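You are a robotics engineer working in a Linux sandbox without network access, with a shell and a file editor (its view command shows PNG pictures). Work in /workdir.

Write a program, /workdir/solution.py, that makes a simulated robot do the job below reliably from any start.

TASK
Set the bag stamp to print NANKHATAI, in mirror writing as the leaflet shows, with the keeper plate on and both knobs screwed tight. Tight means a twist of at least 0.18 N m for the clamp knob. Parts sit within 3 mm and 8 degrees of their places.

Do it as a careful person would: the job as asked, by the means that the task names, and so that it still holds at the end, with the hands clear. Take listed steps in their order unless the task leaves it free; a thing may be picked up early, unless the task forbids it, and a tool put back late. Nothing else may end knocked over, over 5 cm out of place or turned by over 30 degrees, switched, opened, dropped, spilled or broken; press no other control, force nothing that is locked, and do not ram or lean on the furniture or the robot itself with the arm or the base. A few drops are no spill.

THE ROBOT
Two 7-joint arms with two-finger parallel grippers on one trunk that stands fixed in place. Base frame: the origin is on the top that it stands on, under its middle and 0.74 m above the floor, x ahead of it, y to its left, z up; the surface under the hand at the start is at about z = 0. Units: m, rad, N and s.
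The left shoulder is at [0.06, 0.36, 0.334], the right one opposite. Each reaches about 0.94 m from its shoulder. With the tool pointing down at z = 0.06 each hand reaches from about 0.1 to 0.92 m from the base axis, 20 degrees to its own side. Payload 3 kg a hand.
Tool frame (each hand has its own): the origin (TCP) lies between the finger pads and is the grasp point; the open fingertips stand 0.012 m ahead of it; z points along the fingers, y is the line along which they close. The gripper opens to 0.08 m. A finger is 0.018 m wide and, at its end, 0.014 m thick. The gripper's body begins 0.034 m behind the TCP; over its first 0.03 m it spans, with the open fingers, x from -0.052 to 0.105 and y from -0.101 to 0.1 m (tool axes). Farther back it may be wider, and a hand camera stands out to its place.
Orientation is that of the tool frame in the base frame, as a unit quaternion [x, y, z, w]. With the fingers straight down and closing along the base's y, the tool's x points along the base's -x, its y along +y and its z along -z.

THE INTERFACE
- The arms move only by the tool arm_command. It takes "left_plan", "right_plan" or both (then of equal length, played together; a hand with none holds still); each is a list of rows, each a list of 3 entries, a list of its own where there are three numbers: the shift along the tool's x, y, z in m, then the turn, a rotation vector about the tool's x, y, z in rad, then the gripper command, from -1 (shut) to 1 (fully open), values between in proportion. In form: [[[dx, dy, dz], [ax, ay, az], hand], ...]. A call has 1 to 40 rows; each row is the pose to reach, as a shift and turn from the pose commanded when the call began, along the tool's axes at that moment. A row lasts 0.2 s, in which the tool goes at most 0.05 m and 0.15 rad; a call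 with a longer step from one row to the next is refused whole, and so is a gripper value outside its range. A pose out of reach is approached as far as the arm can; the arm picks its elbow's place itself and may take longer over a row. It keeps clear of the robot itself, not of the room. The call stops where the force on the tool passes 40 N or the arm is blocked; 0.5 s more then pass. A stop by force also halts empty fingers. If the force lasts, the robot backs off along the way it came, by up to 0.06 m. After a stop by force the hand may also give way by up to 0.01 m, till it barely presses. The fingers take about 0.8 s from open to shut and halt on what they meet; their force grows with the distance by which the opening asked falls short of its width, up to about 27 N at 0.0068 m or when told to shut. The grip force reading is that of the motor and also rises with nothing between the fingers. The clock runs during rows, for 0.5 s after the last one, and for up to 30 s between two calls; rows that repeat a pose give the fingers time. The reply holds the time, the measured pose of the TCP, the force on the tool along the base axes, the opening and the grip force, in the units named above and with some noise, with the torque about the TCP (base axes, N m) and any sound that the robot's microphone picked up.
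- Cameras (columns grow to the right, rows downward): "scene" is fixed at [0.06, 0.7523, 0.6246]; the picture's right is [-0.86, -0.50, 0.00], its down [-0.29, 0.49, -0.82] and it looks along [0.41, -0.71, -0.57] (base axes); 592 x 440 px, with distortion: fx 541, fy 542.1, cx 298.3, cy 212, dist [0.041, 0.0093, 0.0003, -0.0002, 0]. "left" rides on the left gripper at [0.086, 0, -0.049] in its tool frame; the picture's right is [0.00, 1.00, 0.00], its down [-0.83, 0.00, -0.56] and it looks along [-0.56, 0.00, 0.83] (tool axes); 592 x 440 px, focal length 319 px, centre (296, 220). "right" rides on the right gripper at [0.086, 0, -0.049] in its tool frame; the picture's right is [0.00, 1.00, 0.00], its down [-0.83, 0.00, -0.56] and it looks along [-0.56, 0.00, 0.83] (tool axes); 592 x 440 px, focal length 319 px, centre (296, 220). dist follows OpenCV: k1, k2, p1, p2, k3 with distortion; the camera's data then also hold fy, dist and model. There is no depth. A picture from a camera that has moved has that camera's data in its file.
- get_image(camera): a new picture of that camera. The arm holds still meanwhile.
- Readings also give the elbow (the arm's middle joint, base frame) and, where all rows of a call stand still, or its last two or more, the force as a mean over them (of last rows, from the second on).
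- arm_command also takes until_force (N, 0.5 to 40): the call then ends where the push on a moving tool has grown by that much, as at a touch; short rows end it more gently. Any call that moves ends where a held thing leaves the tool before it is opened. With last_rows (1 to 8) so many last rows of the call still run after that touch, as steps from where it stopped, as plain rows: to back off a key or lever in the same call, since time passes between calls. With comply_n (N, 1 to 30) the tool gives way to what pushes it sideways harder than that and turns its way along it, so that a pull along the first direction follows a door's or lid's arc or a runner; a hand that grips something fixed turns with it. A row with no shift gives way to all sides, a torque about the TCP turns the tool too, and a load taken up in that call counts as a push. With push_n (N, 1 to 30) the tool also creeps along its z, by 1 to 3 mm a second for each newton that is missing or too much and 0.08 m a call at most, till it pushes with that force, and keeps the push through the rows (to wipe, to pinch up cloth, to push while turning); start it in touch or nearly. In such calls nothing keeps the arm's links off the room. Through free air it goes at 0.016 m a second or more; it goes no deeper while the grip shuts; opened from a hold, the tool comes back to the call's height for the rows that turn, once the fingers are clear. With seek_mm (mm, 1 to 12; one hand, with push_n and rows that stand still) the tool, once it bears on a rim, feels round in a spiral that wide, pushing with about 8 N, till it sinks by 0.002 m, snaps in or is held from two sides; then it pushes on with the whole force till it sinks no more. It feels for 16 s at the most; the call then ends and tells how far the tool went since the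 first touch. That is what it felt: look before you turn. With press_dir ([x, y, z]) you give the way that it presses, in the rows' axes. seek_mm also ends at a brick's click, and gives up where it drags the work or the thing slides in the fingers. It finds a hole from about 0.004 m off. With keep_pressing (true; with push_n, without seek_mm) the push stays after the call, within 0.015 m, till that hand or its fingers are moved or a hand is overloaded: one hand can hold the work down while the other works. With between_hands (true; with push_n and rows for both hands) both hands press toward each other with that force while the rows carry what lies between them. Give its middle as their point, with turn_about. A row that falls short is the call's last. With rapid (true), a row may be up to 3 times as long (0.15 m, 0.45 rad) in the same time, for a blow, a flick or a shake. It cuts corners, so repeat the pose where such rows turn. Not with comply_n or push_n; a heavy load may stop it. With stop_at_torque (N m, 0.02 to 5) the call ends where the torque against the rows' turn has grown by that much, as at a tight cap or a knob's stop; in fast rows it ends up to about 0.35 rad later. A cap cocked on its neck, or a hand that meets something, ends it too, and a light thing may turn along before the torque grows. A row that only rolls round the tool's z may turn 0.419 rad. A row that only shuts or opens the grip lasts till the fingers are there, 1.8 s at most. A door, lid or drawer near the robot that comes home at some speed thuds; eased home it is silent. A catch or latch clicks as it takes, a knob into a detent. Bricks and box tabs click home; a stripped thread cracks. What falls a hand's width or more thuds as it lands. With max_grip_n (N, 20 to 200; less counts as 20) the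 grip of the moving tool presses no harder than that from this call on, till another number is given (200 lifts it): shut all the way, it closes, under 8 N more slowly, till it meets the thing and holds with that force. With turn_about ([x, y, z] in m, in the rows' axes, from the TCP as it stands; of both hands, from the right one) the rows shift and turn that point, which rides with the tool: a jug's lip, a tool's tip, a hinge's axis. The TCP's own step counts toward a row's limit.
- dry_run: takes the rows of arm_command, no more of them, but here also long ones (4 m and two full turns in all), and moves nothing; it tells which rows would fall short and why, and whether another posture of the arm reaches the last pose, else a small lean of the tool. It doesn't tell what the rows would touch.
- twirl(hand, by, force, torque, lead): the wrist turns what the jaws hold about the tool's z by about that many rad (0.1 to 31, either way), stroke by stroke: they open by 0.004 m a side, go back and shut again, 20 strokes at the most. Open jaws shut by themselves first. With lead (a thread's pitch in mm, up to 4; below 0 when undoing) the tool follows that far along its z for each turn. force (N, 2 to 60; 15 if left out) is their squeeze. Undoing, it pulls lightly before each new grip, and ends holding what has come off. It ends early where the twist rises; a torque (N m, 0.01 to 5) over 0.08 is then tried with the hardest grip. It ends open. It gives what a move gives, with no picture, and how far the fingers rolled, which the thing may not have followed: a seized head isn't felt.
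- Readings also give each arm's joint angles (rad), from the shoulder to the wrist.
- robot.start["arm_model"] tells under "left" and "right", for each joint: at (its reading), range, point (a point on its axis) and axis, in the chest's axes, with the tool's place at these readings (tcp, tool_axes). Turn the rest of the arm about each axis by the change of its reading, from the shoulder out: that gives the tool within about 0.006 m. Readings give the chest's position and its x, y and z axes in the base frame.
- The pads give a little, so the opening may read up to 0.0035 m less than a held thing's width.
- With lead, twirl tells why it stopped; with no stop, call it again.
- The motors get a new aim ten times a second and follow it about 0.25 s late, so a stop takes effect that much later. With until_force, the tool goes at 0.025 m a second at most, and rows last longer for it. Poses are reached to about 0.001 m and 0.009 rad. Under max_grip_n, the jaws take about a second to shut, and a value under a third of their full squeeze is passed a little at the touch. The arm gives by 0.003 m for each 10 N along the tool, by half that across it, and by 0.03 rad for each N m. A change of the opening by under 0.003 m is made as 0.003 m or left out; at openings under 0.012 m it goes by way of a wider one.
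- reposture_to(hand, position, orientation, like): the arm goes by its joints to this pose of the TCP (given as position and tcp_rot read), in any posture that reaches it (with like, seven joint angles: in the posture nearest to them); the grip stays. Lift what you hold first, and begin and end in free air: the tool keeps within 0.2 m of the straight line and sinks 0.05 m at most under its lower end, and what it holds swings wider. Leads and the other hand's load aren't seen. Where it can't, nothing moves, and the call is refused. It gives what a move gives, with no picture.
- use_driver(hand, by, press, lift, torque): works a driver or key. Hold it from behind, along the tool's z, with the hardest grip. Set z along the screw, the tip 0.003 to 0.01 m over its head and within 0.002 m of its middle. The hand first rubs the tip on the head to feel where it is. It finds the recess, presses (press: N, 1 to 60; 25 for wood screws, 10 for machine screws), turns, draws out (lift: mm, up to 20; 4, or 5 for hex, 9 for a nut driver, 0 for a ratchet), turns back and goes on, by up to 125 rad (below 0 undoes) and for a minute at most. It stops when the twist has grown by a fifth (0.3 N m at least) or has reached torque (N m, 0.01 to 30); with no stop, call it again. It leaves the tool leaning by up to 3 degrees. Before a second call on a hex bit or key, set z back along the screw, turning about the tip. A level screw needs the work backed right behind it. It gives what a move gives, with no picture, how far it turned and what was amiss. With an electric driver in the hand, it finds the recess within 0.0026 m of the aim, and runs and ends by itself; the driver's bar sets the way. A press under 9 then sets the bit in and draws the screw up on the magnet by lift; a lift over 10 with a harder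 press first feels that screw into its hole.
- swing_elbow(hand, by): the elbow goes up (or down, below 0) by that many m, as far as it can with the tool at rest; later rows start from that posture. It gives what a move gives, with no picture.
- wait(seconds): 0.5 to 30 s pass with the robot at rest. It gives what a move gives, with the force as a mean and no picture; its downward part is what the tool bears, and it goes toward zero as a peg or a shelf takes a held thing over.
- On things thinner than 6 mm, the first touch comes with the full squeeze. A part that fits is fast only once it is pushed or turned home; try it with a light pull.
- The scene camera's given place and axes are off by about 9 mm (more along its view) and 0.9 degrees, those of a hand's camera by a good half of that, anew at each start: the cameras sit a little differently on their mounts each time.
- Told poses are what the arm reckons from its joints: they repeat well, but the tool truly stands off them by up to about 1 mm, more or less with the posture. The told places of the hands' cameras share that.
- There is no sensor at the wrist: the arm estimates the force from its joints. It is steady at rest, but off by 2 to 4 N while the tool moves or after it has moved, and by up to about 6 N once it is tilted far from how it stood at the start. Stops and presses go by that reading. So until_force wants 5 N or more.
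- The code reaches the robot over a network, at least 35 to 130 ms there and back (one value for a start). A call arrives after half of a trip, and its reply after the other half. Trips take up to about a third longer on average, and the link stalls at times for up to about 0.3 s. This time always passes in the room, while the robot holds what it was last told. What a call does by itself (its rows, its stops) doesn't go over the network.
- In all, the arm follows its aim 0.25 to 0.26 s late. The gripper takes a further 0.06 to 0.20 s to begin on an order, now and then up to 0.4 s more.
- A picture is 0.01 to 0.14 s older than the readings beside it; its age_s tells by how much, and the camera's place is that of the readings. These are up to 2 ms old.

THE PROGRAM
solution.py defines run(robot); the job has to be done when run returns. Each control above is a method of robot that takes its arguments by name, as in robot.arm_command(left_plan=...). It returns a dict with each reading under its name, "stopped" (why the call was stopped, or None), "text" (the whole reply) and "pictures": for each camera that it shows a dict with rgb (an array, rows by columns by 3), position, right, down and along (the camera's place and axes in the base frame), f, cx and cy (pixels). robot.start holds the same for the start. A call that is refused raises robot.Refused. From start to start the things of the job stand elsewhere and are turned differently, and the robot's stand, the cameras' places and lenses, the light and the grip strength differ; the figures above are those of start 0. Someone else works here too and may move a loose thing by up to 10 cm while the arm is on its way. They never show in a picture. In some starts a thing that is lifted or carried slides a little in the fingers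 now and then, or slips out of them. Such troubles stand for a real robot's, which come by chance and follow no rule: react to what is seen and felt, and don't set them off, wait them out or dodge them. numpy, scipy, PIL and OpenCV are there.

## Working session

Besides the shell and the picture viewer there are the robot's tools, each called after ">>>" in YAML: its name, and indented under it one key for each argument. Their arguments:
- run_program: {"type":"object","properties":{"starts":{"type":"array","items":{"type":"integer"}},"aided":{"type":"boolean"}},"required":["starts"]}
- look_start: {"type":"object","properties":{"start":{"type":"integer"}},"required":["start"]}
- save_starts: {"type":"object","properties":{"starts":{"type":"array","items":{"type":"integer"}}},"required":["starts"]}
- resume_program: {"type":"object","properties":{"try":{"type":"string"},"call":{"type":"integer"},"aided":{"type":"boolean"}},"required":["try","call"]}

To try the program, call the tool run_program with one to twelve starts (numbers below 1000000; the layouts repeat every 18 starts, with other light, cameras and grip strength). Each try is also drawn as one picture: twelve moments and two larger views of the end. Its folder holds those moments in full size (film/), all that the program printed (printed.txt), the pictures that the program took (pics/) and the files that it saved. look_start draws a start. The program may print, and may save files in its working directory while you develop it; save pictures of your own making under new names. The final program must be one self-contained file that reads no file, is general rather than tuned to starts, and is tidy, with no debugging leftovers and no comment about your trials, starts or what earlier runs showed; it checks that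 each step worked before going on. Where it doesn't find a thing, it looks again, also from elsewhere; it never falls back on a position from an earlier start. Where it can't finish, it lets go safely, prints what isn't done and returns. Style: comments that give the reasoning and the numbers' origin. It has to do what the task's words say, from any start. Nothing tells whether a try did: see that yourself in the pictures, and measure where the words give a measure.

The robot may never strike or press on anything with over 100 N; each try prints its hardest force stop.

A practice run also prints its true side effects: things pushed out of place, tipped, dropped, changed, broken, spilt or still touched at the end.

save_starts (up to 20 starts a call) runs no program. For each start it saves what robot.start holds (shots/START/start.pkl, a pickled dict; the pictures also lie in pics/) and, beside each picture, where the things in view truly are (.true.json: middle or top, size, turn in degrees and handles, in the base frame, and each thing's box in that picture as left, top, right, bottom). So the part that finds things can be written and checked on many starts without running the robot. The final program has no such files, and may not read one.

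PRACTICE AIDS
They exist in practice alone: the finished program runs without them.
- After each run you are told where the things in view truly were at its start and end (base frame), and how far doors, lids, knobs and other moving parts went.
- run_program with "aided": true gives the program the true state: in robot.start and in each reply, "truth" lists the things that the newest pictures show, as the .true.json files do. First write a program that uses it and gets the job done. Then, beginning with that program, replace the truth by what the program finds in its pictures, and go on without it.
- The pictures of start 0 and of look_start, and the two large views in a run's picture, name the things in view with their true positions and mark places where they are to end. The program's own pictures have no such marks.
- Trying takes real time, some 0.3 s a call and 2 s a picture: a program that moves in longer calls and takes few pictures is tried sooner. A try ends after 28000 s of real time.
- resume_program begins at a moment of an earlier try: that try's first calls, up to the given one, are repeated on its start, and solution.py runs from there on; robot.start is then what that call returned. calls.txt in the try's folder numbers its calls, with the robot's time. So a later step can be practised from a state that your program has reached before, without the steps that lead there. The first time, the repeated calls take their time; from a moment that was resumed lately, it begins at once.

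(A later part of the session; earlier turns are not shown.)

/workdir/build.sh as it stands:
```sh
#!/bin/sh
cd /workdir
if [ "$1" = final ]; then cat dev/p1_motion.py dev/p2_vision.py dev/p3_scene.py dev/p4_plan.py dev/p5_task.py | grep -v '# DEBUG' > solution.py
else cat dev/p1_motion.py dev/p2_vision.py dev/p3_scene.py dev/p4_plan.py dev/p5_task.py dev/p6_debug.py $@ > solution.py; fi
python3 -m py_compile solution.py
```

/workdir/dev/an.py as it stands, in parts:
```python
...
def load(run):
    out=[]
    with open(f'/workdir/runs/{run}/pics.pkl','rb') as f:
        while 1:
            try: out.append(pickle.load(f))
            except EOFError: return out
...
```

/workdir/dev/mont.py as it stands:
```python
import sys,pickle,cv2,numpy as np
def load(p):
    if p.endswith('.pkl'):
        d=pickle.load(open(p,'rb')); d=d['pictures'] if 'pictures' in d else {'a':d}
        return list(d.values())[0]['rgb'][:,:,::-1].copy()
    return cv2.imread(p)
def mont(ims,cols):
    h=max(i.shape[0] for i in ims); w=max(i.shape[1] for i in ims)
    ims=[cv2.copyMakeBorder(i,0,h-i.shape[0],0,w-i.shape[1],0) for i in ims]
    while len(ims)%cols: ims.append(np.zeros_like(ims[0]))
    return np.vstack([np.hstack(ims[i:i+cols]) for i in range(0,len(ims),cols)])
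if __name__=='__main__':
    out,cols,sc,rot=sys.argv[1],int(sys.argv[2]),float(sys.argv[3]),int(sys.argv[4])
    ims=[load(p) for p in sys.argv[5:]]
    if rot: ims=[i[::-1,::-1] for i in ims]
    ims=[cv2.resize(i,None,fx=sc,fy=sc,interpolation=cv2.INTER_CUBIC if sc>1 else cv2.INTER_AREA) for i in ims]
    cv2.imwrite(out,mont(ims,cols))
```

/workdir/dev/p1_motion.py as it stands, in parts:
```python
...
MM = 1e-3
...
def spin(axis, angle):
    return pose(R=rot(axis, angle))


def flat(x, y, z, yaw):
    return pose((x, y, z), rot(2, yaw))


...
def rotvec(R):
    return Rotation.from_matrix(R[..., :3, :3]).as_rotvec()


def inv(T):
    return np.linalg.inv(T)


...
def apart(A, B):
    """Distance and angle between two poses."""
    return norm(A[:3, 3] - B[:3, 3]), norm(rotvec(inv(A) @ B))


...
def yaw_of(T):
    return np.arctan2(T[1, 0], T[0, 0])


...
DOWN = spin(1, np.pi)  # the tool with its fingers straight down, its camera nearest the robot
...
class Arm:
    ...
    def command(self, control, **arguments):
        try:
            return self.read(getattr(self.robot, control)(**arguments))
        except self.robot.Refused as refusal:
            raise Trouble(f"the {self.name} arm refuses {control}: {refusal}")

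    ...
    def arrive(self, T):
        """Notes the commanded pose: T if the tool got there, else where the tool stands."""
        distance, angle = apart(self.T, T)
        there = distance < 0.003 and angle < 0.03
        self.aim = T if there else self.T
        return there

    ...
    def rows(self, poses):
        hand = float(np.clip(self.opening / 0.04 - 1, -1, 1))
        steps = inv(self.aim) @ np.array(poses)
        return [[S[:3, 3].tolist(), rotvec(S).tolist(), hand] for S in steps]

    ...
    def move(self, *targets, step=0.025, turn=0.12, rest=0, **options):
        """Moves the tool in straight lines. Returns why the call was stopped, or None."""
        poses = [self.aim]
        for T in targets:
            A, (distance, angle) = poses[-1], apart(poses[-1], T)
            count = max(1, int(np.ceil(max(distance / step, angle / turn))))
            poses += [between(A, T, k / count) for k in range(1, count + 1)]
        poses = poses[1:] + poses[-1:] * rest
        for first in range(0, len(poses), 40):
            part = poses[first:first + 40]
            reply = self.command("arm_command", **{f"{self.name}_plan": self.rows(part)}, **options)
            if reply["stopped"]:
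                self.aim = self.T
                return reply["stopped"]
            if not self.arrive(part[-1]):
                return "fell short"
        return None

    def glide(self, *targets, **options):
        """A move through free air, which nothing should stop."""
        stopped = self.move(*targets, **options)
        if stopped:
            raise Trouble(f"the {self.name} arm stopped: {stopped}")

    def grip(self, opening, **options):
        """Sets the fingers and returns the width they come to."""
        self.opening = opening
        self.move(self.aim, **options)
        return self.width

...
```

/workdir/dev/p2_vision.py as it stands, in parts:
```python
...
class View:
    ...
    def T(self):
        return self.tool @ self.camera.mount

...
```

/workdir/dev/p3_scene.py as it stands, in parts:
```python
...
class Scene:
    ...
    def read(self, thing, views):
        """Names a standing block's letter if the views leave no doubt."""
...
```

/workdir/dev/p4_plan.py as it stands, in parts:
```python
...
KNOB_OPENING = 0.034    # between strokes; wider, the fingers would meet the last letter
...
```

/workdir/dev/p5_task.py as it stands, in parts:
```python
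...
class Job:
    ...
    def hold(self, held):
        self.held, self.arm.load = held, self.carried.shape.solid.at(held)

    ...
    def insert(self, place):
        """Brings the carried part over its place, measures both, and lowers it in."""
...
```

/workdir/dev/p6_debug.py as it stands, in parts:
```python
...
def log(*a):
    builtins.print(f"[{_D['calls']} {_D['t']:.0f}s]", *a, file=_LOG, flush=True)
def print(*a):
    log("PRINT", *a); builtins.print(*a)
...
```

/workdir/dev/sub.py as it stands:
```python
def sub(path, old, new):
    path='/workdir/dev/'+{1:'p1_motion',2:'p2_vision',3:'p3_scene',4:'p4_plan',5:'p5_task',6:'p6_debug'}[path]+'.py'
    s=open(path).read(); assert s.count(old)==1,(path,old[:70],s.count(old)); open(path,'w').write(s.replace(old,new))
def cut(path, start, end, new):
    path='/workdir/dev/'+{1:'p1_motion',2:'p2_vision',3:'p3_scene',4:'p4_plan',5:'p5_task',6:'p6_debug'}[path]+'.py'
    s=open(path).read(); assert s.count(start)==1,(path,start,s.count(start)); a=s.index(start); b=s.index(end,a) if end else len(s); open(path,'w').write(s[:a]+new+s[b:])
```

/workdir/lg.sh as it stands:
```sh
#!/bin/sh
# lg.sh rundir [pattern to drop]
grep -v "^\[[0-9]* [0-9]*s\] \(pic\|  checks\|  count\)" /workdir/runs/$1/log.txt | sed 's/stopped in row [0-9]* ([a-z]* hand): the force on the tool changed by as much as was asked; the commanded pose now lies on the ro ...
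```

>>> run_program:
  starts: [3,4]
  aided: true

```text
start 3: the program ran to its end; ended at 646 s after 481 calls; force stops 0; side effects: none; picture: runs/018_start3/film.png
truly, at the start (base frame, m): stamp holder middle [0.303, -0.138, 0.017], turned 8.0 degrees; letter n block middle [0.285, 0.264, 0.024], turned 13.0 degrees; letter a block middle [0.417, 0.3, 0.024], turned 173.0 degrees; letter n block middle [0.243, 0.269, 0.024], turned 131.0 degrees; letter k block middle [0.483, 0.269, 0.011], turned 79.0 degrees; letter h block middle [0.325, 0.131, 0.024], turned -121.0 degrees; letter a block middle [0.382, 0.159, 0.024], turned -48.0 degrees; letter t block middle [0.279, 0.071, 0.007], turned -141.0 degrees; letter a block middle [0.404, 0.08, 0.007], turned 68.0 degrees; letter i block middle [0.463, 0.239, 0.007], turned -170.0 degrees; keeper plate middle [0.353, -0.297, 0.022], turned 1.0 degrees; clamp knob middle [0.31, -0.351, 0.014], turned -156.0 degrees; stamp leaflet middle [0.622, -0.03, 0.133], turned -92.0 degrees; letter l block middle [0.405, 0.235, 0.024], turned -90.0 degrees; keeper board middle [0.353, -0.317, 0.01], turned -89.0 degrees; letter board middle [0.335, 0.21, 0.004], turned -90.0 degrees
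truly, at the end (base frame, m): stamp holder middle [0.301, -0.176, 0.017], turned -13.0 degrees; letter n block middle [0.285, 0.264, 0.024], turned 13.0 degrees; letter a block middle [0.417, 0.3, 0.024], turned 173.0 degrees; letter n block middle [0.243, 0.269, 0.024], turned 131.0 degrees; letter k block middle [0.483, 0.269, 0.011], turned 79.0 degrees; letter h block middle [0.325, 0.131, 0.024], turned -121.0 degrees; letter a block middle [0.382, 0.159, 0.024], turned -48.0 degrees; letter t block middle [0.279, 0.071, 0.007], turned -141.0 degrees; letter a block middle [0.404, 0.08, 0.007], turned 68.0 degrees; letter i block middle [0.463, 0.239, 0.007], turned -170.0 degrees; keeper plate middle [0.302, -0.177, 0.02], turned -13.0 degrees; red towel middle [0.47, -0.584, 0.021], its own corners [[0.528, -0.678, 0.004], [0.454, -0.61, 0.001], [0.38, -0.579, 0.005], [0.516, -0.52, 0.007]], 20% lying open
Not done: letter 1 (N) is not on; letter 2 (A) is not on; letter 3 (N) is not on; letter 4 (K) is not on; letter 5 (H) is not on; letter 6 (A) is not on; letter 7 (T) is not on; letter 8 (A) is not on; letter 9 (I) is not on; knob 2 is not on

start 4: the program ran to its end; ended at 420 s after 260 calls; force stops 0; side effects: none; picture: runs/018_start4/film.png
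truly, at the start (base frame, m): stamp holder middle [0.309, 0.056, 0.017], turned -158.0 degrees; letter n block middle [0.31, 0.327, 0.024], turned -47.0 degrees; letter a block middle [0.366, 0.354, 0.024], turned -55.0 degrees; letter n block middle [0.386, 0.461, 0.011], turned 162.0 degrees; letter k block middle [0.325, 0.368, 0.024], turned 120.0 degrees; letter h block middle [0.26, 0.181, 0.007], turned -118.0 degrees; letter a block middle [0.226, 0.345, 0.024], turned 35.0 degrees; letter t block middle [0.324, 0.461, 0.011], turned 177.0 degrees; letter a block middle [0.332, 0.155, 0.007], turned 20.0 degrees; letter i block middle [0.313, 0.242, 0.024], turned 28.0 degrees; keeper plate middle [0.343, -0.204, 0.022], turned 1.0 degrees; clamp knob middle [0.293, -0.147, 0.014], turned 135.0 degrees; stamp leaflet middle [0.609, -0.042, 0.133], turned -90.0 degrees; letter l block middle [0.405, 0.335, 0.024], turned -90.0 degrees; letter board middle [0.335, 0.31, 0.004], turned -90.0 degrees; letter e block middle [0.265, 0.285, 0.024], turned -90.0 degrees
truly, at the end (base frame, m): stamp holder middle [0.334, 0.019, 0.017], turned -141.0 degrees; letter n block middle [0.31, 0.327, 0.024], turned -47.0 degrees; letter a block middle [0.366, 0.354, 0.024], turned -55.0 degrees; letter n block middle [0.386, 0.461, 0.011], turned 162.0 degrees; letter k block middle [0.325, 0.368, 0.024], turned 120.0 degrees; letter h block middle [0.26, 0.181, 0.007], turned -118.0 degrees; letter a block middle [0.226, 0.345, 0.024], turned 35.0 degrees; letter t block middle [0.324, 0.461, 0.011], turned 177.0 degrees; letter a block middle [0.332, 0.155, 0.007], turned 20.0 degrees; letter i block middle [0.313, 0.242, 0.024], turned 28.0 degrees; keeper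 plate middle [0.334, 0.019, 0.02], turned 39.0 degrees; clamp knob middle [0.327, -0.226, 0.014], turned 134.0 degrees; clamp knob middle [0.244, -0.054, 0.034], turned -25.0 degrees; red towel middle [0.47, -0.484, 0.021], its own corners [[0.528, -0.578, 0.004], [0.454, -0.511, 0.001], [0.38, -0.479, 0.005], [0.515, -0.42, 0.007]], 20% lying open; letter l block middle [0.405, 0.335, 0.024], turned -90.0 degrees
the fingers didn't shut on the knob as they should
the knob isn't where it was
the right arm stopped: fell short
nothing can be taken for knob 1
nothing can be taken for knob 1
nothing can be taken for knob 1
nothing can be taken for knob 1
nothing can be taken for knob 1
nothing can be taken for knob 1
nothing can be taken for knob 1
nothing can be taken for knob 1
nothing can be taken for knob 1
nothing can be taken for knob 1
could not fit knob 1
Not done: letter 1 (N) is not on; letter 2 (A) is not on; letter 3 (N) is not on; letter 4 (K) is not on; letter 5 (H) is not on; letter 6 (A) is not on; letter 7 (T) is not on; letter 8 (A) is not on; letter 9 (I) is not on; knob 1 is not on; knob 2 is not on
```

```bash
cd /workdir; ./lg.sh 018_start3 | grep -v "  new" | cut -c1-150 | awk '{ if ($3=="slow" && $4+0<37.0) next; print }' | head -190
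```

```text
[41 64s] calibrated right 6 0.9884004884004884 [-2.52  1.09 -5.2 ] [-0.13 -0.24  0.31] [ 303.32 -137.71] -171.84540190664785
[60 94s] calibrated left 5 1.0 [ 2.06 -3.   -8.74] [ 0.24  0.79 -0.04] [ 302.26 -138.04] -171.94906515902343
[84 145s] route 1 False 1
[88 152s] route 0 True 2
[92 160s] route 2 False 1
[96 171s] route 0 True 3
[113 201s] take plate [ 0.35 -0.3   0.02] right c2.3 w42/52 tilt 0 roll 0 at [14. -0.  7.] low 15.4
[121 211s] lower None above 0.1 [-1.3  2.4  0.8]
[127 217s] held plate 0.91 146 [-0.22  0.14  0.71] [ 0.55 -0.11 -0.18]
[127 217s] holder 0.84 107 [-1.11  0.    0.01] -0.15690576189415545
[130 223s] lower TOUCH above 5.9 [-1.1  1.2 -3.7]
[131 240s] seek [ 0.36 -1.09 -4.66]
[135 244s] holder 0.89 275 [ 1.03 -1.72 -0.08] 0.25837009605364364
[135 244s] take knob [ 0.31 -0.35  0.01] right c1.6 w25/35 tilt -0 roll -0 at [ 0.  0. 16.] low 12.0
[143 257s] lower None above 0.2 [-0.3  1.1 -0.9]
[149 266s] held knob 0.96 55 [ 0.01 -0.04  0.16] [-0.08  0.04  0.  ]
[149 266s] holder 0.74 208 [-0.44  0.96  0.07] -0.4426638572936233
[152 271s] lower TOUCH above 0.7 [-1.5  0.7  1.9]
[156 275s] holder 0.72 195 [-0.41 -0.46  0.06] 0.3210037286556143
[162 280s] holder 0.73 202 [-0.03  0.06 -0.05] -0.26688531226376144
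[162 280s] knob 0.94 66 [114.9   -0.17  28.31]
[165 286s] lower None above -0.1 [-0.8  0.   0.6]
[165 286s] stroke 1.3962634015954636
[165 286s] TRUTH [('stamp', [0.302, -0.136, 0.017], 8.0), ('clamp', [0.189, -0.152, 0.034], 119.0)]
[167 288s] shut roll -0.003 tq -0.010 -0.230 0.080 F [-1.   0.2  0.9] pos [ 0.34 -0.29  0.04] w 24.7 37.1
[168 289s] STOPPED arm_command stopped in row 3 (right hand): the torque grew by the amount asked; the commanded pose is now the measured one
[169 290s] fast 0.9 stopped in row 3 (right hand): the torque grew by the amount asked; the commanded pose is now the measured one roll 0.896 tq -0.04
[173 295s] shut roll 0.001 tq -0.240 -0.250 0.220 F [-0.8  2.1  0. ] pos [ 0.54 -0.49 -0.26] w 24.3 36.7
[175 298s] fast 2.3 None roll 1.398 tq -0.040 -0.190 0.270 F [-2.2 -0.7  0.9] pos [ 0.34  0.21 -0.46] w 24.3 37.5
[179 302s] shut roll -0.001 tq 0.010 -0.180 0.060 F [-2.3  1.1  1. ] pos [-0.06  0.41  0.14] w 25.1 37.1
[180 303s] STOPPED arm_command stopped in row 3 (right hand): the torque grew by the amount asked; the commanded pose is now the measured one
[181 304s] fast 2.6 stopped in row 3 (right hand): the torque grew by the amount asked; the commanded pose is now the measured one roll 0.281 tq -0.04
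[185 309s] shut roll -0.003 tq 0.010 -0.230 0.040 F [-0.4  1.3  1.8] pos [-0.16 -0.19  0.84] w 24.7 37.2
[186 310s] STOPPED arm_command stopped in row 3 (right hand): the torque grew by the amount asked; the commanded pose is now the measured one
[187 311s] fast 3.0 stopped in row 3 (right hand): the torque grew by the amount asked; the commanded pose is now the measured one roll 0.391 tq -0.35
[191 316s] shut roll 0.005 tq -0.210 -0.260 0.090 F [-1.   2.9  2.2] pos [-0.16  0.51  0.04] w 24.7 36.4
[193 320s] fast 4.4 None roll 1.401 tq 0.080 -0.140 0.100 F [-1.7  1.7  2.2] pos [-0.06  0.21 -0.26] w 24.7 37.0
[197 324s] shut roll 0.003 tq -0.130 -0.030 0.010 F [ 0.5 -0.5 -0.3] pos [0.74 0.41 0.04] w 25.1 37.1
[198 325s] STOPPED arm_command stopped in row 2 (right hand): the torque grew by the amount asked; the commanded pose is now the measured one
[199 326s] fast 4.5 stopped in row 2 (right hand): the torque grew by the amount asked; the commanded pose is now the measured one roll 0.165 tq 0.070
[203 331s] shut roll -0.003 tq -0.090 -0.160 0.090 F [0.1 1.4 0.3] pos [-0.66 -0.29 -0.16] w 24.7 36.9
[204 332s] STOPPED arm_command stopped in row 3 (right hand): the torque grew by the amount asked; the commanded pose is now the measured one
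[205 333s] fast 5.3 stopped in row 3 (right hand): the torque grew by the amount asked; the commanded pose is now the measured one roll 0.766 tq 0.030
[209 338s] shut roll -0.003 tq -0.170 -0.250 0.070 F [-1.3  1.2 -0.5] pos [-0.06 -0.89  0.44] w 25.1 37.4
[210 339s] STOPPED arm_command stopped in row 4 (right hand): the torque grew by the amount asked; the commanded pose is now the measured one
[211 340s] fast 6.3 stopped in row 4 (right hand): the torque grew by the amount asked; the commanded pose is now the measured one roll 0.994 tq 0.020
[215 345s] shut roll -0.005 tq -0.090 -0.290 0.060 F [-1.6  0.4 -0.2] pos [-0.16  0.01  0.24] w 25.1 36.8
[217 348s] fast 7.7 None roll 1.403 tq -0.240 -0.130 0.010 F [-0.2  2.2  1.8] pos [-0.06 -0.09  0.04] w 25.1 37.1
[221 353s] shut roll -0.003 tq -0.170 -0.090 0.180 F [-0.8  2.5  2.6] pos [-0.36  0.01  0.24] w 24.7 37.1
[223 355s] fast 9.1 None roll 1.395 tq 0.000 -0.300 0.110 F [-2.3  1.2  0.1] pos [-0.06  0.41  0.14] w 24.7 36.6
[227 360s] shut roll -0.001 tq -0.040 -0.150 0.160 F [-1.2  0.5  0.6] pos [ 0.04 -0.09 -0.06] w 25.1 37.2
[229 363s] fast 10.5 None roll 1.398 tq -0.070 -0.090 0.150 F [ 0.1  0.3 -0.3] pos [ 0.24  0.21 -0.26] w 25.1 37.3
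[233 368s] shut roll -0.003 tq -0.120 -0.090 -0.020 F [0.  0.4 0.6] pos [0.54 0.11 0.14] w 25.1 36.8
[234 369s] STOPPED arm_command stopped in row 4 (right hand): the torque grew by the amount asked; the commanded pose is now the measured one
[235 370s] fast 11.2 stopped in row 4 (right hand): the torque grew by the amount asked; the commanded pose is now the measured one roll 0.750 tq -0.1
[239 374s] shut roll -0.003 tq -0.010 -0.100 0.070 F [-1.8  1.7 -0.4] pos [-0.26 -0.79 -0.46] w 25.1 37.1
[240 376s] STOPPED arm_command stopped in row 4 (right hand): the torque grew by the amount asked; the commanded pose is now the measured one
[241 377s] fast 12.2 stopped in row 4 (right hand): the torque grew by the amount asked; the commanded pose is now the measured one roll 0.994 tq -0.1
[245 382s] shut roll 0.001 tq -0.050 -0.050 0.180 F [-0.7  1.  -0.6] pos [ 0.24 -0.59  0.44] w 25.1 37.3
[247 385s] fast 13.6 None roll 1.398 tq 0.140 -0.230 0.160 F [-1.4  0.2  1.5] pos [0.44 0.31 0.34] w 25.1 37.3
[251 390s] shut roll -0.001 tq -0.100 -0.150 0.030 F [-2.   0.8  1.4] pos [-0.06 -1.09 -0.16] w 25.1 37.0
[252 391s] STOPPED arm_command stopped in row 3 (right hand): the torque grew by the amount asked; the commanded pose is now the measured one
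[253 392s] fast 14.0 stopped in row 3 (right hand): the torque grew by the amount asked; the commanded pose is now the measured one roll 0.387 tq 0.04
[257 396s] shut roll -0.003 tq -0.070 -0.210 -0.020 F [-0.4 -1.2  1.2] pos [-0.06 -0.69  0.14] w 24.7 37.2
[258 398s] STOPPED arm_command stopped in row 3 (right hand): the torque grew by the amount asked; the commanded pose is now the measured one
[259 399s] fast 14.9 stopped in row 3 (right hand): the torque grew by the amount asked; the commanded pose is now the measured one roll 0.889 tq -0.2
[263 404s] shut roll -0.001 tq -0.100 -0.160 0.200 F [-1.   0.4  0.1] pos [ 0.14 -0.59 -0.36] w 25.1 37.5
[265 406s] fast 16.3 None roll 1.396 tq -0.150 -0.330 0.160 F [ 0.4  2.5 -1. ] pos [ 0.24 -0.59 -0.66] w 25.1 37.5
[269 411s] shut roll -0.001 tq -0.110 -0.080 0.240 F [0.9 1.3 1.3] pos [ 0.14 -0.39 -0.16] w 25.1 37.2
[271 414s] fast 17.7 None roll 1.398 tq -0.090 0.190 0.140 F [1.1 3.3 1.9] pos [ 0.24 -0.39 -0.46] w 25.1 37.3
[275 418s] shut roll 0.003 tq 0.080 -0.190 0.120 F [-1.7 -0.4 -0.3] pos [-0.36 -0.69 -0.46] w 24.7 37.0
[277 421s] fast 19.1 None roll 1.394 tq 0.050 -0.130 0.050 F [-0.9 -0.6  0.3] pos [ 0.24 -0.59 -0.76] w 24.7 37.1
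[281 426s] shut roll -0.003 tq 0.030 -0.050 0.060 F [ 0.4 -0.2  0.1] pos [ 0.64 -0.99 -0.36] w 25.1 37.1
[283 429s] fast 20.5 None roll 1.396 tq 0.090 -0.200 0.120 F [-0.6  0.  -0.2] pos [ 0.34 -0.89 -0.56] w 25.1 37.7
[287 434s] shut roll -0.003 tq -0.100 -0.210 0.160 F [-1.9  1.3 -0.6] pos [-0.26 -0.39  0.14] w 25.1 37.2
[288 435s] STOPPED arm_command stopped in row 3 (right hand): the torque grew by the amount asked; the commanded pose is now the measured one
[289 436s] fast 21.1 stopped in row 3 (right hand): the torque grew by the amount asked; the commanded pose is now the measured one roll 0.573 tq -0.0
[293 441s] shut roll 0.001 tq -0.060 -0.150 0.170 F [-0.1 -0.2  0.9] pos [ 0.14 -0.69  0.04] w 25.1 37.1
[295 444s] fast 22.5 None roll 1.401 tq -0.160 -0.140 0.140 F [-0.1  2.1  0. ] pos [ 0.54 -0.69 -0.26] w 25.1 36.9
[299 448s] shut roll -0.003 tq 0.010 -0.270 0.000 F [-3.   0.6 -0.3] pos [-0.06  0.31  0.54] w 24.7 36.5
[301 451s] fast 23.9 None roll 1.399 tq -0.030 -0.020 0.020 F [-0.4  1.9  0.6] pos [ 0.34 -0.49  0.34] w 24.7 36.9
[305 456s] shut roll -0.001 tq 0.180 -0.220 0.130 F [ 0.3  1.8 -0.3] pos [ 0.44 -0.19 -0.16] w 24.7 37.2
[307 459s] fast 25.3 None roll 1.398 tq -0.060 -0.050 0.100 F [-1.3  2.4 -0.2] pos [ 0.24 -0.49 -0.46] w 24.7 37.2
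[311 464s] shut roll -0.001 tq 0.160 0.080 0.080 F [ 1.8 -1.   3.6] pos [-0.26 -0.29  0.34] w 25.1 37.2
[313 466s] fast 26.7 None roll 1.401 tq -0.300 -0.030 0.130 F [ 3.1 -0.4  7.2] pos [ 0.14 -0.79  0.04] w 25.1 37.0
[317 471s] shut roll -0.001 tq -0.150 0.050 0.060 F [1.5 1.1 4.9] pos [-0.16 -0.39 -0.06] w 25.1 37.3
[319 474s] fast 28.1 None roll 1.401 tq -0.200 -0.170 0.120 F [-2.1  0.9  1.4] pos [ 0.44 -0.49 -0.26] w 24.7 37.0
[323 479s] shut roll 0.003 tq -0.090 -0.110 0.140 F [-1.9  1.9  0.7] pos [-0.06  0.31 -0.26] w 24.3 37.1
[325 482s] fast 29.5 None roll 1.401 tq 0.050 -0.100 0.090 F [ 0.5 -1.   0.2] pos [ 0.34 -0.29 -0.46] w 24.3 37.0
[329 486s] shut roll 0.003 tq -0.020 -0.130 0.120 F [-1.4 -0.2  0.4] pos [ 0.04  0.21 -0.06] w 25.1 36.6
[331 489s] fast 30.9 None roll 1.396 tq 0.090 -0.200 0.010 F [-2.3  0.7  1.6] pos [ 0.24 -0.09 -0.26] w 25.1 36.8
[335 494s] shut roll 0.005 tq -0.370 -0.150 0.100 F [-0.7  0.  -1.1] pos [-0.06 -0.29  0.04] w 25.1 36.9
[336 495s] STOPPED arm_command stopped in row 3 (right hand): the torque grew by the amount asked; the commanded pose is now the measured one
[337 496s] fast 31.5 stopped in row 3 (right hand): the torque grew by the amount asked; the commanded pose is now the measured one roll 0.560 tq 0.13
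[341 501s] shut roll 0.001 tq 0.020 -0.120 0.070 F [-1.   1.1  2.2] pos [-0.56 -0.29  0.34] w 25.1 37.1
[343 503s] fast 32.9 None roll 1.396 tq -0.140 -0.420 0.170 F [-0.5 -1.   5.6] pos [ 0.04 -0.19  0.04] w 25.1 37.0
[347 509s] shut roll -0.003 tq 0.090 -0.040 0.060 F [-0.8  0.7  1.7] pos [-0.16  0.11  0.24] w 24.3 36.6
[348 510s] STOPPED arm_command stopped in row 2 (right hand): the torque grew by the amount asked; the commanded pose is now the measured one
[349 511s] fast 33.0 stopped in row 2 (right hand): the torque grew by the amount asked; the commanded pose is now the measured one roll 0.139 tq 0.07
[353 515s] shut roll -0.001 tq -0.080 -0.130 0.130 F [-1.9  0.3  1.1] pos [-0.26  0.51  0.44] w 25.1 37.2
[355 518s] fast 34.4 None roll 1.396 tq 0.050 -0.470 0.090 F [-1.5  2.8  1.2] pos [ 0.74  0.91 -0.06] w 25.1 36.6
[359 523s] shut roll 0.003 tq 0.080 0.120 0.000 F [-0.4 -0.1  1.1] pos [-0.06  0.51  0.24] w 24.3 36.7
[360 524s] STOPPED arm_command stopped in row 4 (right hand): the torque grew by the amount asked; the commanded pose is now the measured one
[361 525s] fast 35.1 stopped in row 4 (right hand): the torque grew by the amount asked; the commanded pose is now the measured one roll 0.756 tq 0.15
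[363 528s] TRUTH [('stamp', [0.304, -0.136, 0.017], 8.0), ('clamp', [0.19, -0.151, 0.028], -97.0)]
[364 529s] open roll -0.001 tq -0.110 -0.270 0.230 F [-2.1  0.2  0.1] pos [ 0.24 -0.29 -0.16] w 34.6 0.0
[366 531s] shut roll -0.001 tq -0.280 -0.210 0.210 F [-2.3  1.9  4.6] pos [ 0.24 -0.29 -0.16] w 25.1 36.9
[388 556s] TRUTH [('stamp', [0.304, -0.137, 0.017], 8.0), ('clamp', [0.19, -0.152, 0.029], -159.0)]
[394 564s] open roll 1.296 tq -0.020 -0.140 0.040 F [-0.7  0.8  0.5] pos [0.14 0.21 0.64] w 33.8 0.0
[395 566s] TRUTH [('stamp', [0.304, -0.137, 0.017], 8.0), ('clamp', [0.19, -0.152, 0.028], -170.0)]
[396 567s] open roll -0.003 tq 0.020 -0.160 0.180 F [-0.6 -0.4 -1.7] pos [0.24 0.11 0.74] w 33.8 0.0
[398 569s] shut roll -0.003 tq -0.310 -0.460 0.190 F [-3.3  3.  -0.7] pos [0.24 0.21 0.74] w 24.7 37.5
[410 582s] slow 37.0 None roll 0.598 tq -0.360 -0.330 0.150 F [-2.   3.7  6.7] pos [0.24 0.21 0.54] w 24.3 37.0
[412 585s] slow 37.1 None roll 0.693 tq -0.130 -0.330 0.170 F [-0.5 -4.   7.6] pos [0.54 0.01 0.44] w 24.3 37.6
[414 587s] slow 37.2 None roll 0.797 tq -0.310 -0.140 0.210 F [-0.9  2.3  3.8] pos [0.44 0.01 0.34] w 24.3 36.6
[414 587s] TRUTH [('stamp', [0.304, -0.137, 0.017], 7.0), ('clamp', [0.19, -0.152, 0.028], 142.0)]
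[416 589s] slow 37.3 None roll 0.894 tq -0.240 -0.170 0.060 F [-2.1  2.4  1.4] pos [0.44 0.11 0.34] w 24.3 37.0
[418 591s] slow 37.4 None roll 0.996 tq -0.130 0.130 -0.020 F [0.1 2.9 0.5] pos [0.34 0.11 0.34] w 24.3 37.3
[420 593s] slow 37.5 None roll 1.096 tq -0.030 -0.310 0.040 F [-2.3 -1.9  2.5] pos [ 0.34 -0.19  0.24] w 24.3 36.8
[422 595s] slow 37.6 None roll 1.196 tq -0.290 -0.340 0.200 F [-1.5  2.2 -0.7] pos [0.44 0.41 0.44] w 24.3 37.0
[422 595s] TRUTH [('stamp', [0.304, -0.137, 0.017], 7.0), ('clamp', [0.19, -0.151, 0.028], 118.0)]
[424 598s] slow 37.7 None roll 1.299 tq 0.090 -0.180 0.210 F [-3.   1.2 -0.4] pos [0.14 0.01 0.34] w 24.3 36.5
[424 598s] TRUTH [('stamp', [0.303, -0.137, 0.017], 7.0), ('clamp', [0.189, -0.152, 0.028], 112.0)]
[426 600s] open roll 1.299 tq 0.030 -0.160 0.240 F [-0.7  0.4  0.4] pos [ 0.14 -0.09  0.34] w 34.6 0.1
[427 602s] TRUTH [('stamp', [0.303, -0.137, 0.017], 7.0), ('clamp', [0.189, -0.152, 0.028], 112.0)]
[428 603s] open roll -0.007 tq -0.040 -0.100 0.020 F [-1.6 -0.2  0.5] pos [0.24 0.11 0.44] w 34.6 0.1
[430 605s] shut roll -0.007 tq -0.050 -0.010 -0.120 F [-0.9 -1.4  1.7] pos [0.24 0.21 0.34] w 25.1 36.7
[432 608s] slow 37.8 None roll 0.098 tq -0.210 -0.190 -0.020 F [-0.7 -1.1  9. ] pos [ 0.74 -0.09  0.24] w 25.1 36.9
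[434 610s] slow 37.9 None roll 0.193 tq -0.070 -0.150 0.100 F [-1.5  2.6 -1.5] pos [0.64 0.01 0.24] w 25.1 37.1
[436 612s] slow 38.0 None roll 0.299 tq -0.490 -0.140 0.330 F [-2.6  0.6  2.7] pos [0.24 0.41 0.44] w 25.1 37.5
[436 612s] TRUTH [('stamp', [0.304, -0.137, 0.017], 7.0), ('clamp', [0.189, -0.151, 0.028], 96.0)]
[438 614s] slow 38.1 None roll 0.399 tq -0.070 -0.180 0.060 F [-0.9  1.9  1.2] pos [-0.16  0.11  0.44] w 25.1 37.0
[440 616s] slow 38.2 None roll 0.497 tq -0.030 -0.270 0.040 F [-1.9 -0.6 -0.9] pos [0.14 0.01 0.24] w 24.7 37.2
[442 618s] slow 38.3 None roll 0.596 tq -0.390 -0.220 0.320 F [-2.2 -0.2  4.8] pos [0.04 0.51 0.24] w 24.3 37.0
[442 618s] TRUTH [('stamp', [0.303, -0.137, 0.017], 7.0), ('clamp', [0.189, -0.151, 0.028], 91.0)]
[444 621s] slow 38.4 None roll 0.693 tq -0.060 -0.210 0.270 F [-0.8  1.1  0.5] pos [0.64 0.61 0.44] w 24.3 37.4
[444 621s] TRUTH [('stamp', [0.304, -0.138, 0.017], 6.0), ('clamp', [0.19, -0.151, 0.028], 86.0)]
[446 623s] slow 38.5 None roll 0.792 tq -0.240 -0.250 0.390 F [-1.   1.8 -0.7] pos [0.14 0.31 0.34] w 24.3 37.2
[446 623s] TRUTH [('stamp', [0.304, -0.141, 0.017], 5.0), ('clamp', [0.189, -0.151, 0.028], 82.0)]
[448 625s] slow 38.6 None roll 0.889 tq -0.040 -0.460 0.400 F [-1.5 -3.5  7.8] pos [0.04 0.01 0.24] w 24.3 36.7
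[448 625s] TRUTH [('stamp', [0.304, -0.148, 0.017], 2.0), ('clamp', [0.189, -0.152, 0.028], 77.0)]
[450 628s] slow 38.7 None roll 0.994 tq 0.010 -0.060 0.140 F [-0.9  2.5  3.4] pos [-0.16  0.31  0.24] w 24.7 37.0
[452 630s] slow 38.8 None roll 1.090 tq 0.070 -0.300 0.220 F [-1.4  1.2  2.2] pos [-0.06  0.71  0.34] w 24.7 37.0
[452 630s] TRUTH [('stamp', [0.303, -0.166, 0.017], -7.0), ('clamp', [0.189, -0.151, 0.028], 66.0)]
[454 632s] slow 38.9 None roll 1.190 tq 0.140 -0.320 0.180 F [-2.5  1.   0.9] pos [0.24 0.31 0.24] w 24.7 36.5
[454 632s] TRUTH [('stamp', [0.302, -0.176, 0.017], -12.0), ('clamp', [0.189, -0.151, 0.028], 60.0)]
[456 634s] slow 39.0 None roll 1.292 tq -0.310 -0.250 0.320 F [-0.5  0.5  3.4] pos [0.04 0.71 0.24] w 24.7 36.5
[456 634s] TRUTH [('stamp', [0.301, -0.176, 0.017], -13.0), ('clamp', [0.189, -0.151, 0.028], 55.0)]
[458 637s] open roll 1.290 tq 0.010 -0.050 0.060 F [0.3 0.  0.4] pos [0.04 0.51 0.14] w 34.6 0.1
[459 638s] TRUTH [('stamp', [0.301, -0.176, 0.017], -13.0), ('clamp', [0.189, -0.151, 0.028], 56.0)]
[462 641s] holder 0.16 45 [-0.68  0.85 -0.02] -0.8730883293496875
[464 646s] PRINT Not done: letter 1 (N) is not on; letter 2 (A) is not on; letter 3 (N) is not on; letter 4 (K) is not on; letter 5 (H) is not on; let
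```

```bash
cd /workdir; grep -v "  new\|count" runs/018_start4/log.txt | cut -c1-200 | sed -n 22,80p
```

```text
[76 122s] pic 19 look right
[79 126s] pic 20 look right
[82 129s] pic 21 look right
[85 135s] pic 22 look right
[88 141s] pic 23 look right
[88 141s] route 1 False 1
[92 147s] pic 24 look right
[96 152s] pic 25 look right
[100 161s] pic 26 look right
[104 170s] pic 27 look right
[110 183s] pic 28 look left
[110 183s]   checks [('knob', 0.93, 66, 0.33, (0.7))]
[115 193s] pic 29 look right
[118 199s] pic 30 look right
[118 199s] take plate [ 0.34 -0.2   0.02] right c1.7 w42/52 tilt 0 roll 0 at [14. -0.  7.] low 16.2
[123 204s] pic 31 take right
[123 204s]   checks [('plate', 0.98, 295, (0.6)), ('knob', 0.93, 65, -0.01, (0.3))]
[126 209s] lower None above 0.4 [ 1.5  0.5 -0.2]
[132 217s] pic 32 insert right
[132 217s] held plate 0.88 134 [0.11 0.05 1.23] [-0.37 -0.35  0.32]
[132 217s] holder 0.81 103 [ 0.45 -0.    0.12] -0.14129012302380725
[135 223s] lower stopped in row 10 (right hand): the force on the tool changed by as much as was asked; the commanded pose now lies on the row's line, as far along as the tool got above 5.0 [ 1.7  0.3
[136 240s] seek [-1.44 -0.92 -3.76]
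[140 245s] pic 33 release right
[140 245s] holder 0.91 281 [ 1.16  0.09 -0.1 ] -0.1720105519220593
[140 245s]   checks [('plate', 0.9, 273, (0.9))]
[140 245s] take knob [ 0.29 -0.15  0.01] right c1.4 w25/35 tilt 0 roll -0 at [ 0.  0. 16.] low 12.0
[145 250s] pic 34 take right
[145 250s]   checks [('knob', 0.96, 67, 0.5, (0.6))]
[148 255s] lower None above -0.1 [ 1.4 -3.   1.4]
[150 258s] PRINT the fingers didn't shut on the knob as they should
[151 259s] take knob [ 0.29 -0.15  0.01] right c1.4 w25/35 tilt -0 roll -0 at [ 0.  0. 16.] low 12.0
[156 265s] pic 35 take right
[156 265s]   checks [('knob', 0.27, 19, -1.0, (1.4)), ('knob', 0.27, 19, -1.0, (1.4))]
[156 265s]   gone ['knob@[ 292. -146.   14.] t0? ']
[156 265s] PRINT the knob isn't where it was
[156 265s] take knob [ 0.25 -0.33  0.01] right c3.9 w25/35 tilt -18 roll 0 at [ 0.  0. 18.] low 3.8
[161 272s] pic 36 take right
[161 272s]   checks [('knob', 0.93, 65, 0.29, (0.2))]
[164 277s] lower None above -0.2 [ 2.  -0.9  0.8]
[168 281s] pic 37 put_down right
[168 281s] held knob 1.0 60 [-0.14  0.32 -0.27] [-0.08  0.06  0.03]
[168 281s] put down knob [ 0.41 -0.06  0.02] tilt -18.06373282675498
[168 281s] REFUSED reposture_to it found no way there; nothing moved
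[173 288s] pic 38 put_down right
[173 288s] held knob 0.93 54 [-0.01  0.09 -0.01] [ 0.03  0.08 -0.01]
[175 293s] lower None above 1.6 [ 1.4 -1.1  3. ]
[179 297s] pic 39 release right
[179 297s]   checks [('knob', 0.96, 67, 0.26, (0.8))]
[179 297s] take knob [ 0.41 -0.05  0.01] right c0.7 w25/35 tilt 0 roll -0 at [ 0.  0. 16.] low 4.0
[185 304s] pic 40 take right
[185 304s]   checks [('knob', 0.96, 67, 0.48, (0.3))]
[188 309s] lower None above -0.3 [ 0.7 -1.   1.2]
[196 318s] pic 41 insert right
[196 318s] held knob 0.92 54 [0.09 0.31 0.31] [-0.14  0.01  0.01]
[196 318s] holder 0.74 186 [-0.72 -0.79  0.05] 0.08519259313193876
[199 324s] lower stopped in row 11 (right hand): the force on the tool changed by as much as was asked; the commanded pose now lies on the row's line, as far along as the tool got above 4.9 [ 2.1 -1.8
[200 341s] seek [-0.9   0.19  0.77]
[202 344s] PRINT the right arm stopped: fell short
```

```bash
cd /workdir
grep -v "  new\|count" runs/018_start4/log.txt | cut -c1-200 | sed -n 80,95p; sed -n 196,212p runs/018_start4/calls.txt; python3 - <<'E'
exec(open('/workdir/dev/an.py').read().split("if __name__")[0])
P=load('018_start4')
for p in P[40:45]: print(p['label'],p['arm'],[(t['name'],t['centre'],t['yaw'],t['tilt']) for t in p['truth'] if 'holder' in t['name'] or 'knob' in t['name']], p['width'],p['state']['q'][1])
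E
python3 dev/an.py 018_start4 '[41,42,43]' 3 0.9
```

```text
[202 344s] PRINT the right arm stopped: fell short
[202 344s] route 0 True 2
[209 357s] pic 42 look left
[214 363s] pic 43 look left
[217 365s] pic 44 look left
[217 365s] route 0 True 2
[220 374s]   checks [('knob', 0.96, 66, 0.54, (1.4))]
[225 380s] pic 45 look left
[228 383s] pic 46 look left
[228 383s] take knob [0.2  0.02 0.03] left c1.6 w25/35 tilt -0 roll 0 at [ 0.  0. 16.] low 32.1
[233 389s] pic 47 take left
[233 389s]   checks [('knob', 0.96, 66, 0.43, (0.3))]
[236 394s] lower None above 0.0 [1.5 0.4 0.5]
[240 398s] pic 48 put_down left
[240 398s] held knob 0.97 59 [-1.62 -0.95 -0.3 ] [ 0.25 -7.72  0.02]
[240 398s] put down knob [ 0.24 -0.05  0.02] tilt 7.719113762004034
196 318.3 s get_image
197 319.5 s arm_command
198 321.1 s arm_command
199 323.9 s arm_command
200 341.1 s arm_command
201 343.0 s arm_command
202 344.4 s arm_command
203 347.6 s reposture_to
204 349.4 s reposture_to
205 352.0 s reposture_to
206 353.7 s reposture_to
207 356.1 s reposture_to
208 357.2 s wait
209 357.3 s get_image
210 358.8 s reposture_to
211 360.2 s reposture_to
212 362.1 s reposture_to
take right [('stamp holder', [0.306, 0.056, 0.017], -158.0, 0), ('clamp knob', [0.327, -0.226, 0.014], 134.0, 0), ('clamp knob', [0.41, -0.054, 0.006], -87.0, 0)] 0.0347 [ 0.75  0.29 -0.03  2.51  0.03  0.33 -2.62]
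insert right [('stamp holder', [0.306, 0.056, 0.017], -158.0, 0), ('clamp knob', [0.327, -0.226, 0.014], 134.0, 0), ('clamp knob', [0.2, 0.014, 0.09], -68.0, 0)] 0.0248 [-0.36  0.78  1.38  2.62 -1.23  0.81 -1.62]
look left [('stamp holder', [0.306, 0.056, 0.017], -159.0, 0), ('clamp knob', [0.327, -0.226, 0.014], 134.0, 0), ('clamp knob', [0.199, 0.015, 0.034], -71.0, 0)] 0.0801 [-0.48 -0.76 -0.03  2.53 -0.02  1.38  0.01]
look left [('stamp holder', [0.306, 0.056, 0.017], -159.0, 0), ('clamp knob', [0.327, -0.226, 0.014], 134.0, 0), ('clamp knob', [0.199, 0.015, 0.034], -71.0, 0)] 0.0801 [-0.48 -0.76 -0.03  2.53 -0.02  1.38  0.01]
look left [('stamp holder', [0.306, 0.056, 0.017], -159.0, 0), ('clamp knob', [0.327, -0.226, 0.014], 134.0, 0), ('clamp knob', [0.199, 0.015, 0.034], -71.0, 0)] 0.0801 [-0.48 -0.76 -0.03  2.53 -0.02  1.38  0.01]
```

View /workdir/runs/018_start4/film.png

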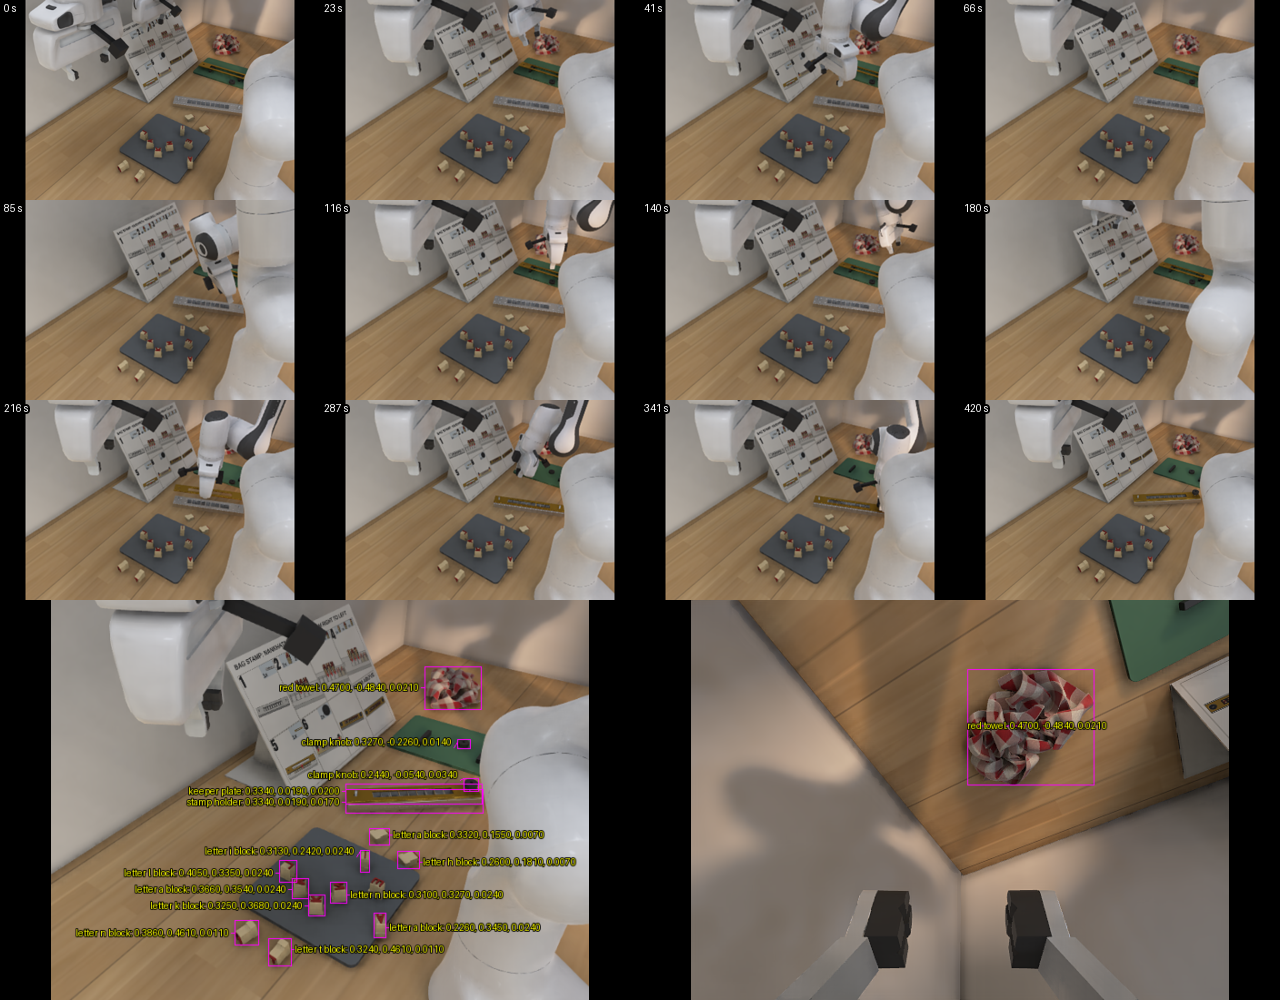

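```bash
cd /workdir; python3 - <<'E'
import sys; sys.path.insert(0,'/workdir/dev')
from sub import *
sub(1,'''            if not self.arrive(part[-1]):
                return "fell short"''','''            if not self.arrive(part[-1]):
                log("SHORT", apart(self.T, part[-1]), self.q, [l for l in reply["text"].split("\\n") if ": [" not in l])  # DEBUG
                return "fell short"''')
E
cat > dev/e21.py <<'E'
def _work(self):
    arm = self.arm = self.right; arm.opening = KNOB_OPENING; P = arm.T.copy(); P = flat(*P[:3, 3], yaw_of(P @ inv(DOWN))) @ DOWN; stroke = 1.39
    def st(tag, seconds=0.5):
        r = arm.command("wait", seconds=seconds); a = np.array(r[arm.name + "_ft_torque"])
        log(tag, "roll %.3f" % rotvec(inv(P) @ arm.T)[2], "tq %.3f %.3f %.3f" % tuple(a), "F", arm.force, "pos", (arm.T - P)[:3, 3] / MM, "w %.1f" % (arm.width / MM), r[arm.name + "_gripper_force"])
        return r
    def truth():
        o = self.robot.r.get_image(camera=arm.name); t = [t for t in o["truth"] if "knob" in t["name"] or "holder" in t["name"]]
        log("TRUTH", [(t["name"][:5], t["centre"], t["yaw"]) for t in t], "rel", (t[1]["yaw"] - t[0]["yaw"]) % 360 if len(t) > 1 else None)
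    truth()
    for k in range(4): r = st("open long", 4)
    log(r["text"])
    for limit in (0.3, 0.3, 0.3, 0.3, 0.3, 0.3, 0.4, 0.4, 0.55, 0.55, 0.8, 0.8):
        arm.grip(0)
        r = arm.command("arm_command", right_plan=arm.rows([arm.aim] * 8), push_n=15); arm.aim = arm.T; st("pushed")
        n = 14; poses = [arm.aim @ spin(2, stroke * k / n) for k in range(1, n + 1)]
        r = arm.command("arm_command", right_plan=arm.rows(poses), push_n=15, stop_at_torque=limit); arm.aim = arm.T
        log("limit", limit, r["stopped"], r["right_ft_torque"], arm.force)
        st("turned", 2); truth()
        arm.grip(KNOB_OPENING); arm.glide(P @ spin(2, rotvec(inv(P) @ arm.aim)[2]), P, turn=0.4); truth()
Job.work = _work
Job.finish = lambda self: None
E
./build.sh dev/e21.py; grep -n "" runs/018_start3/calls.txt | sed -n 360,368p
```

```text
360:360 523.0 s wait
361:361 524.3 s arm_command
362:362 525.4 s wait
363:363 526.4 s arm_command
364:364 527.6 s arm_command
365:365 527.7 s get_image
366:366 528.8 s wait
367:367 530.0 s arm_command
368:368 531.1 s wait
```

>>> resume_program:
  try: "018_start3"
  call: 364
  aided: true

```text
start 3: the program ran to its end; ended at 689 s after 113 calls; force stops 9, the hardest at 69 N; side effects: none; picture: runs/019_start3/film.png
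truly, at the start (base frame, m): stamp holder middle [0.303, -0.138, 0.017], turned 8.0 degrees; letter n block middle [0.285, 0.264, 0.024], turned 13.0 degrees; letter a block middle [0.417, 0.3, 0.024], turned 173.0 degrees; letter n block middle [0.243, 0.269, 0.024], turned 131.0 degrees; letter k block middle [0.483, 0.269, 0.011], turned 79.0 degrees; letter h block middle [0.325, 0.131, 0.024], turned -121.0 degrees; letter a block middle [0.382, 0.159, 0.024], turned -48.0 degrees; letter t block middle [0.279, 0.071, 0.007], turned -141.0 degrees; letter a block middle [0.404, 0.08, 0.007], turned 68.0 degrees; letter i block middle [0.463, 0.239, 0.007], turned -170.0 degrees; keeper plate middle [0.353, -0.297, 0.022], turned 1.0 degrees; clamp knob middle [0.31, -0.351, 0.014], turned -156.0 degrees; stamp leaflet middle [0.622, -0.03, 0.133], turned -92.0 degrees; letter l block middle [0.405, 0.235, 0.024], turned -90.0 degrees; keeper board middle [0.353, -0.317, 0.01], turned -89.0 degrees; letter board middle [0.335, 0.21, 0.004], turned -90.0 degrees
truly, at the end (base frame, m): stamp holder middle [0.302, -0.142, 0.017], turned 6.0 degrees; letter n block middle [0.285, 0.264, 0.024], turned 13.0 degrees; letter a block middle [0.417, 0.3, 0.024], turned 173.0 degrees; letter n block middle [0.243, 0.269, 0.024], turned 131.0 degrees; letter k block middle [0.483, 0.269, 0.011], turned 79.0 degrees; letter h block middle [0.325, 0.131, 0.024], turned -121.0 degrees; letter a block middle [0.382, 0.159, 0.024], turned -48.0 degrees; letter t block middle [0.279, 0.071, 0.007], turned -141.0 degrees; letter a block middle [0.404, 0.08, 0.007], turned 68.0 degrees; letter i block middle [0.463, 0.239, 0.007], turned -170.0 degrees; keeper plate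 middle [0.302, -0.142, 0.02], turned 5.0 degrees; clamp knob middle [0.188, -0.153, 0.028], turned 82.0 degrees; keeper board middle [0.353, -0.317, 0.01], turned -89.0 degrees; letter e block middle [0.265, 0.185, 0.024], turned -90.0 degrees; letter board middle [0.335, 0.21, 0.004], turned -90.0 degrees; letter l block middle [0.405, 0.235, 0.024], turned -90.0 degrees
```

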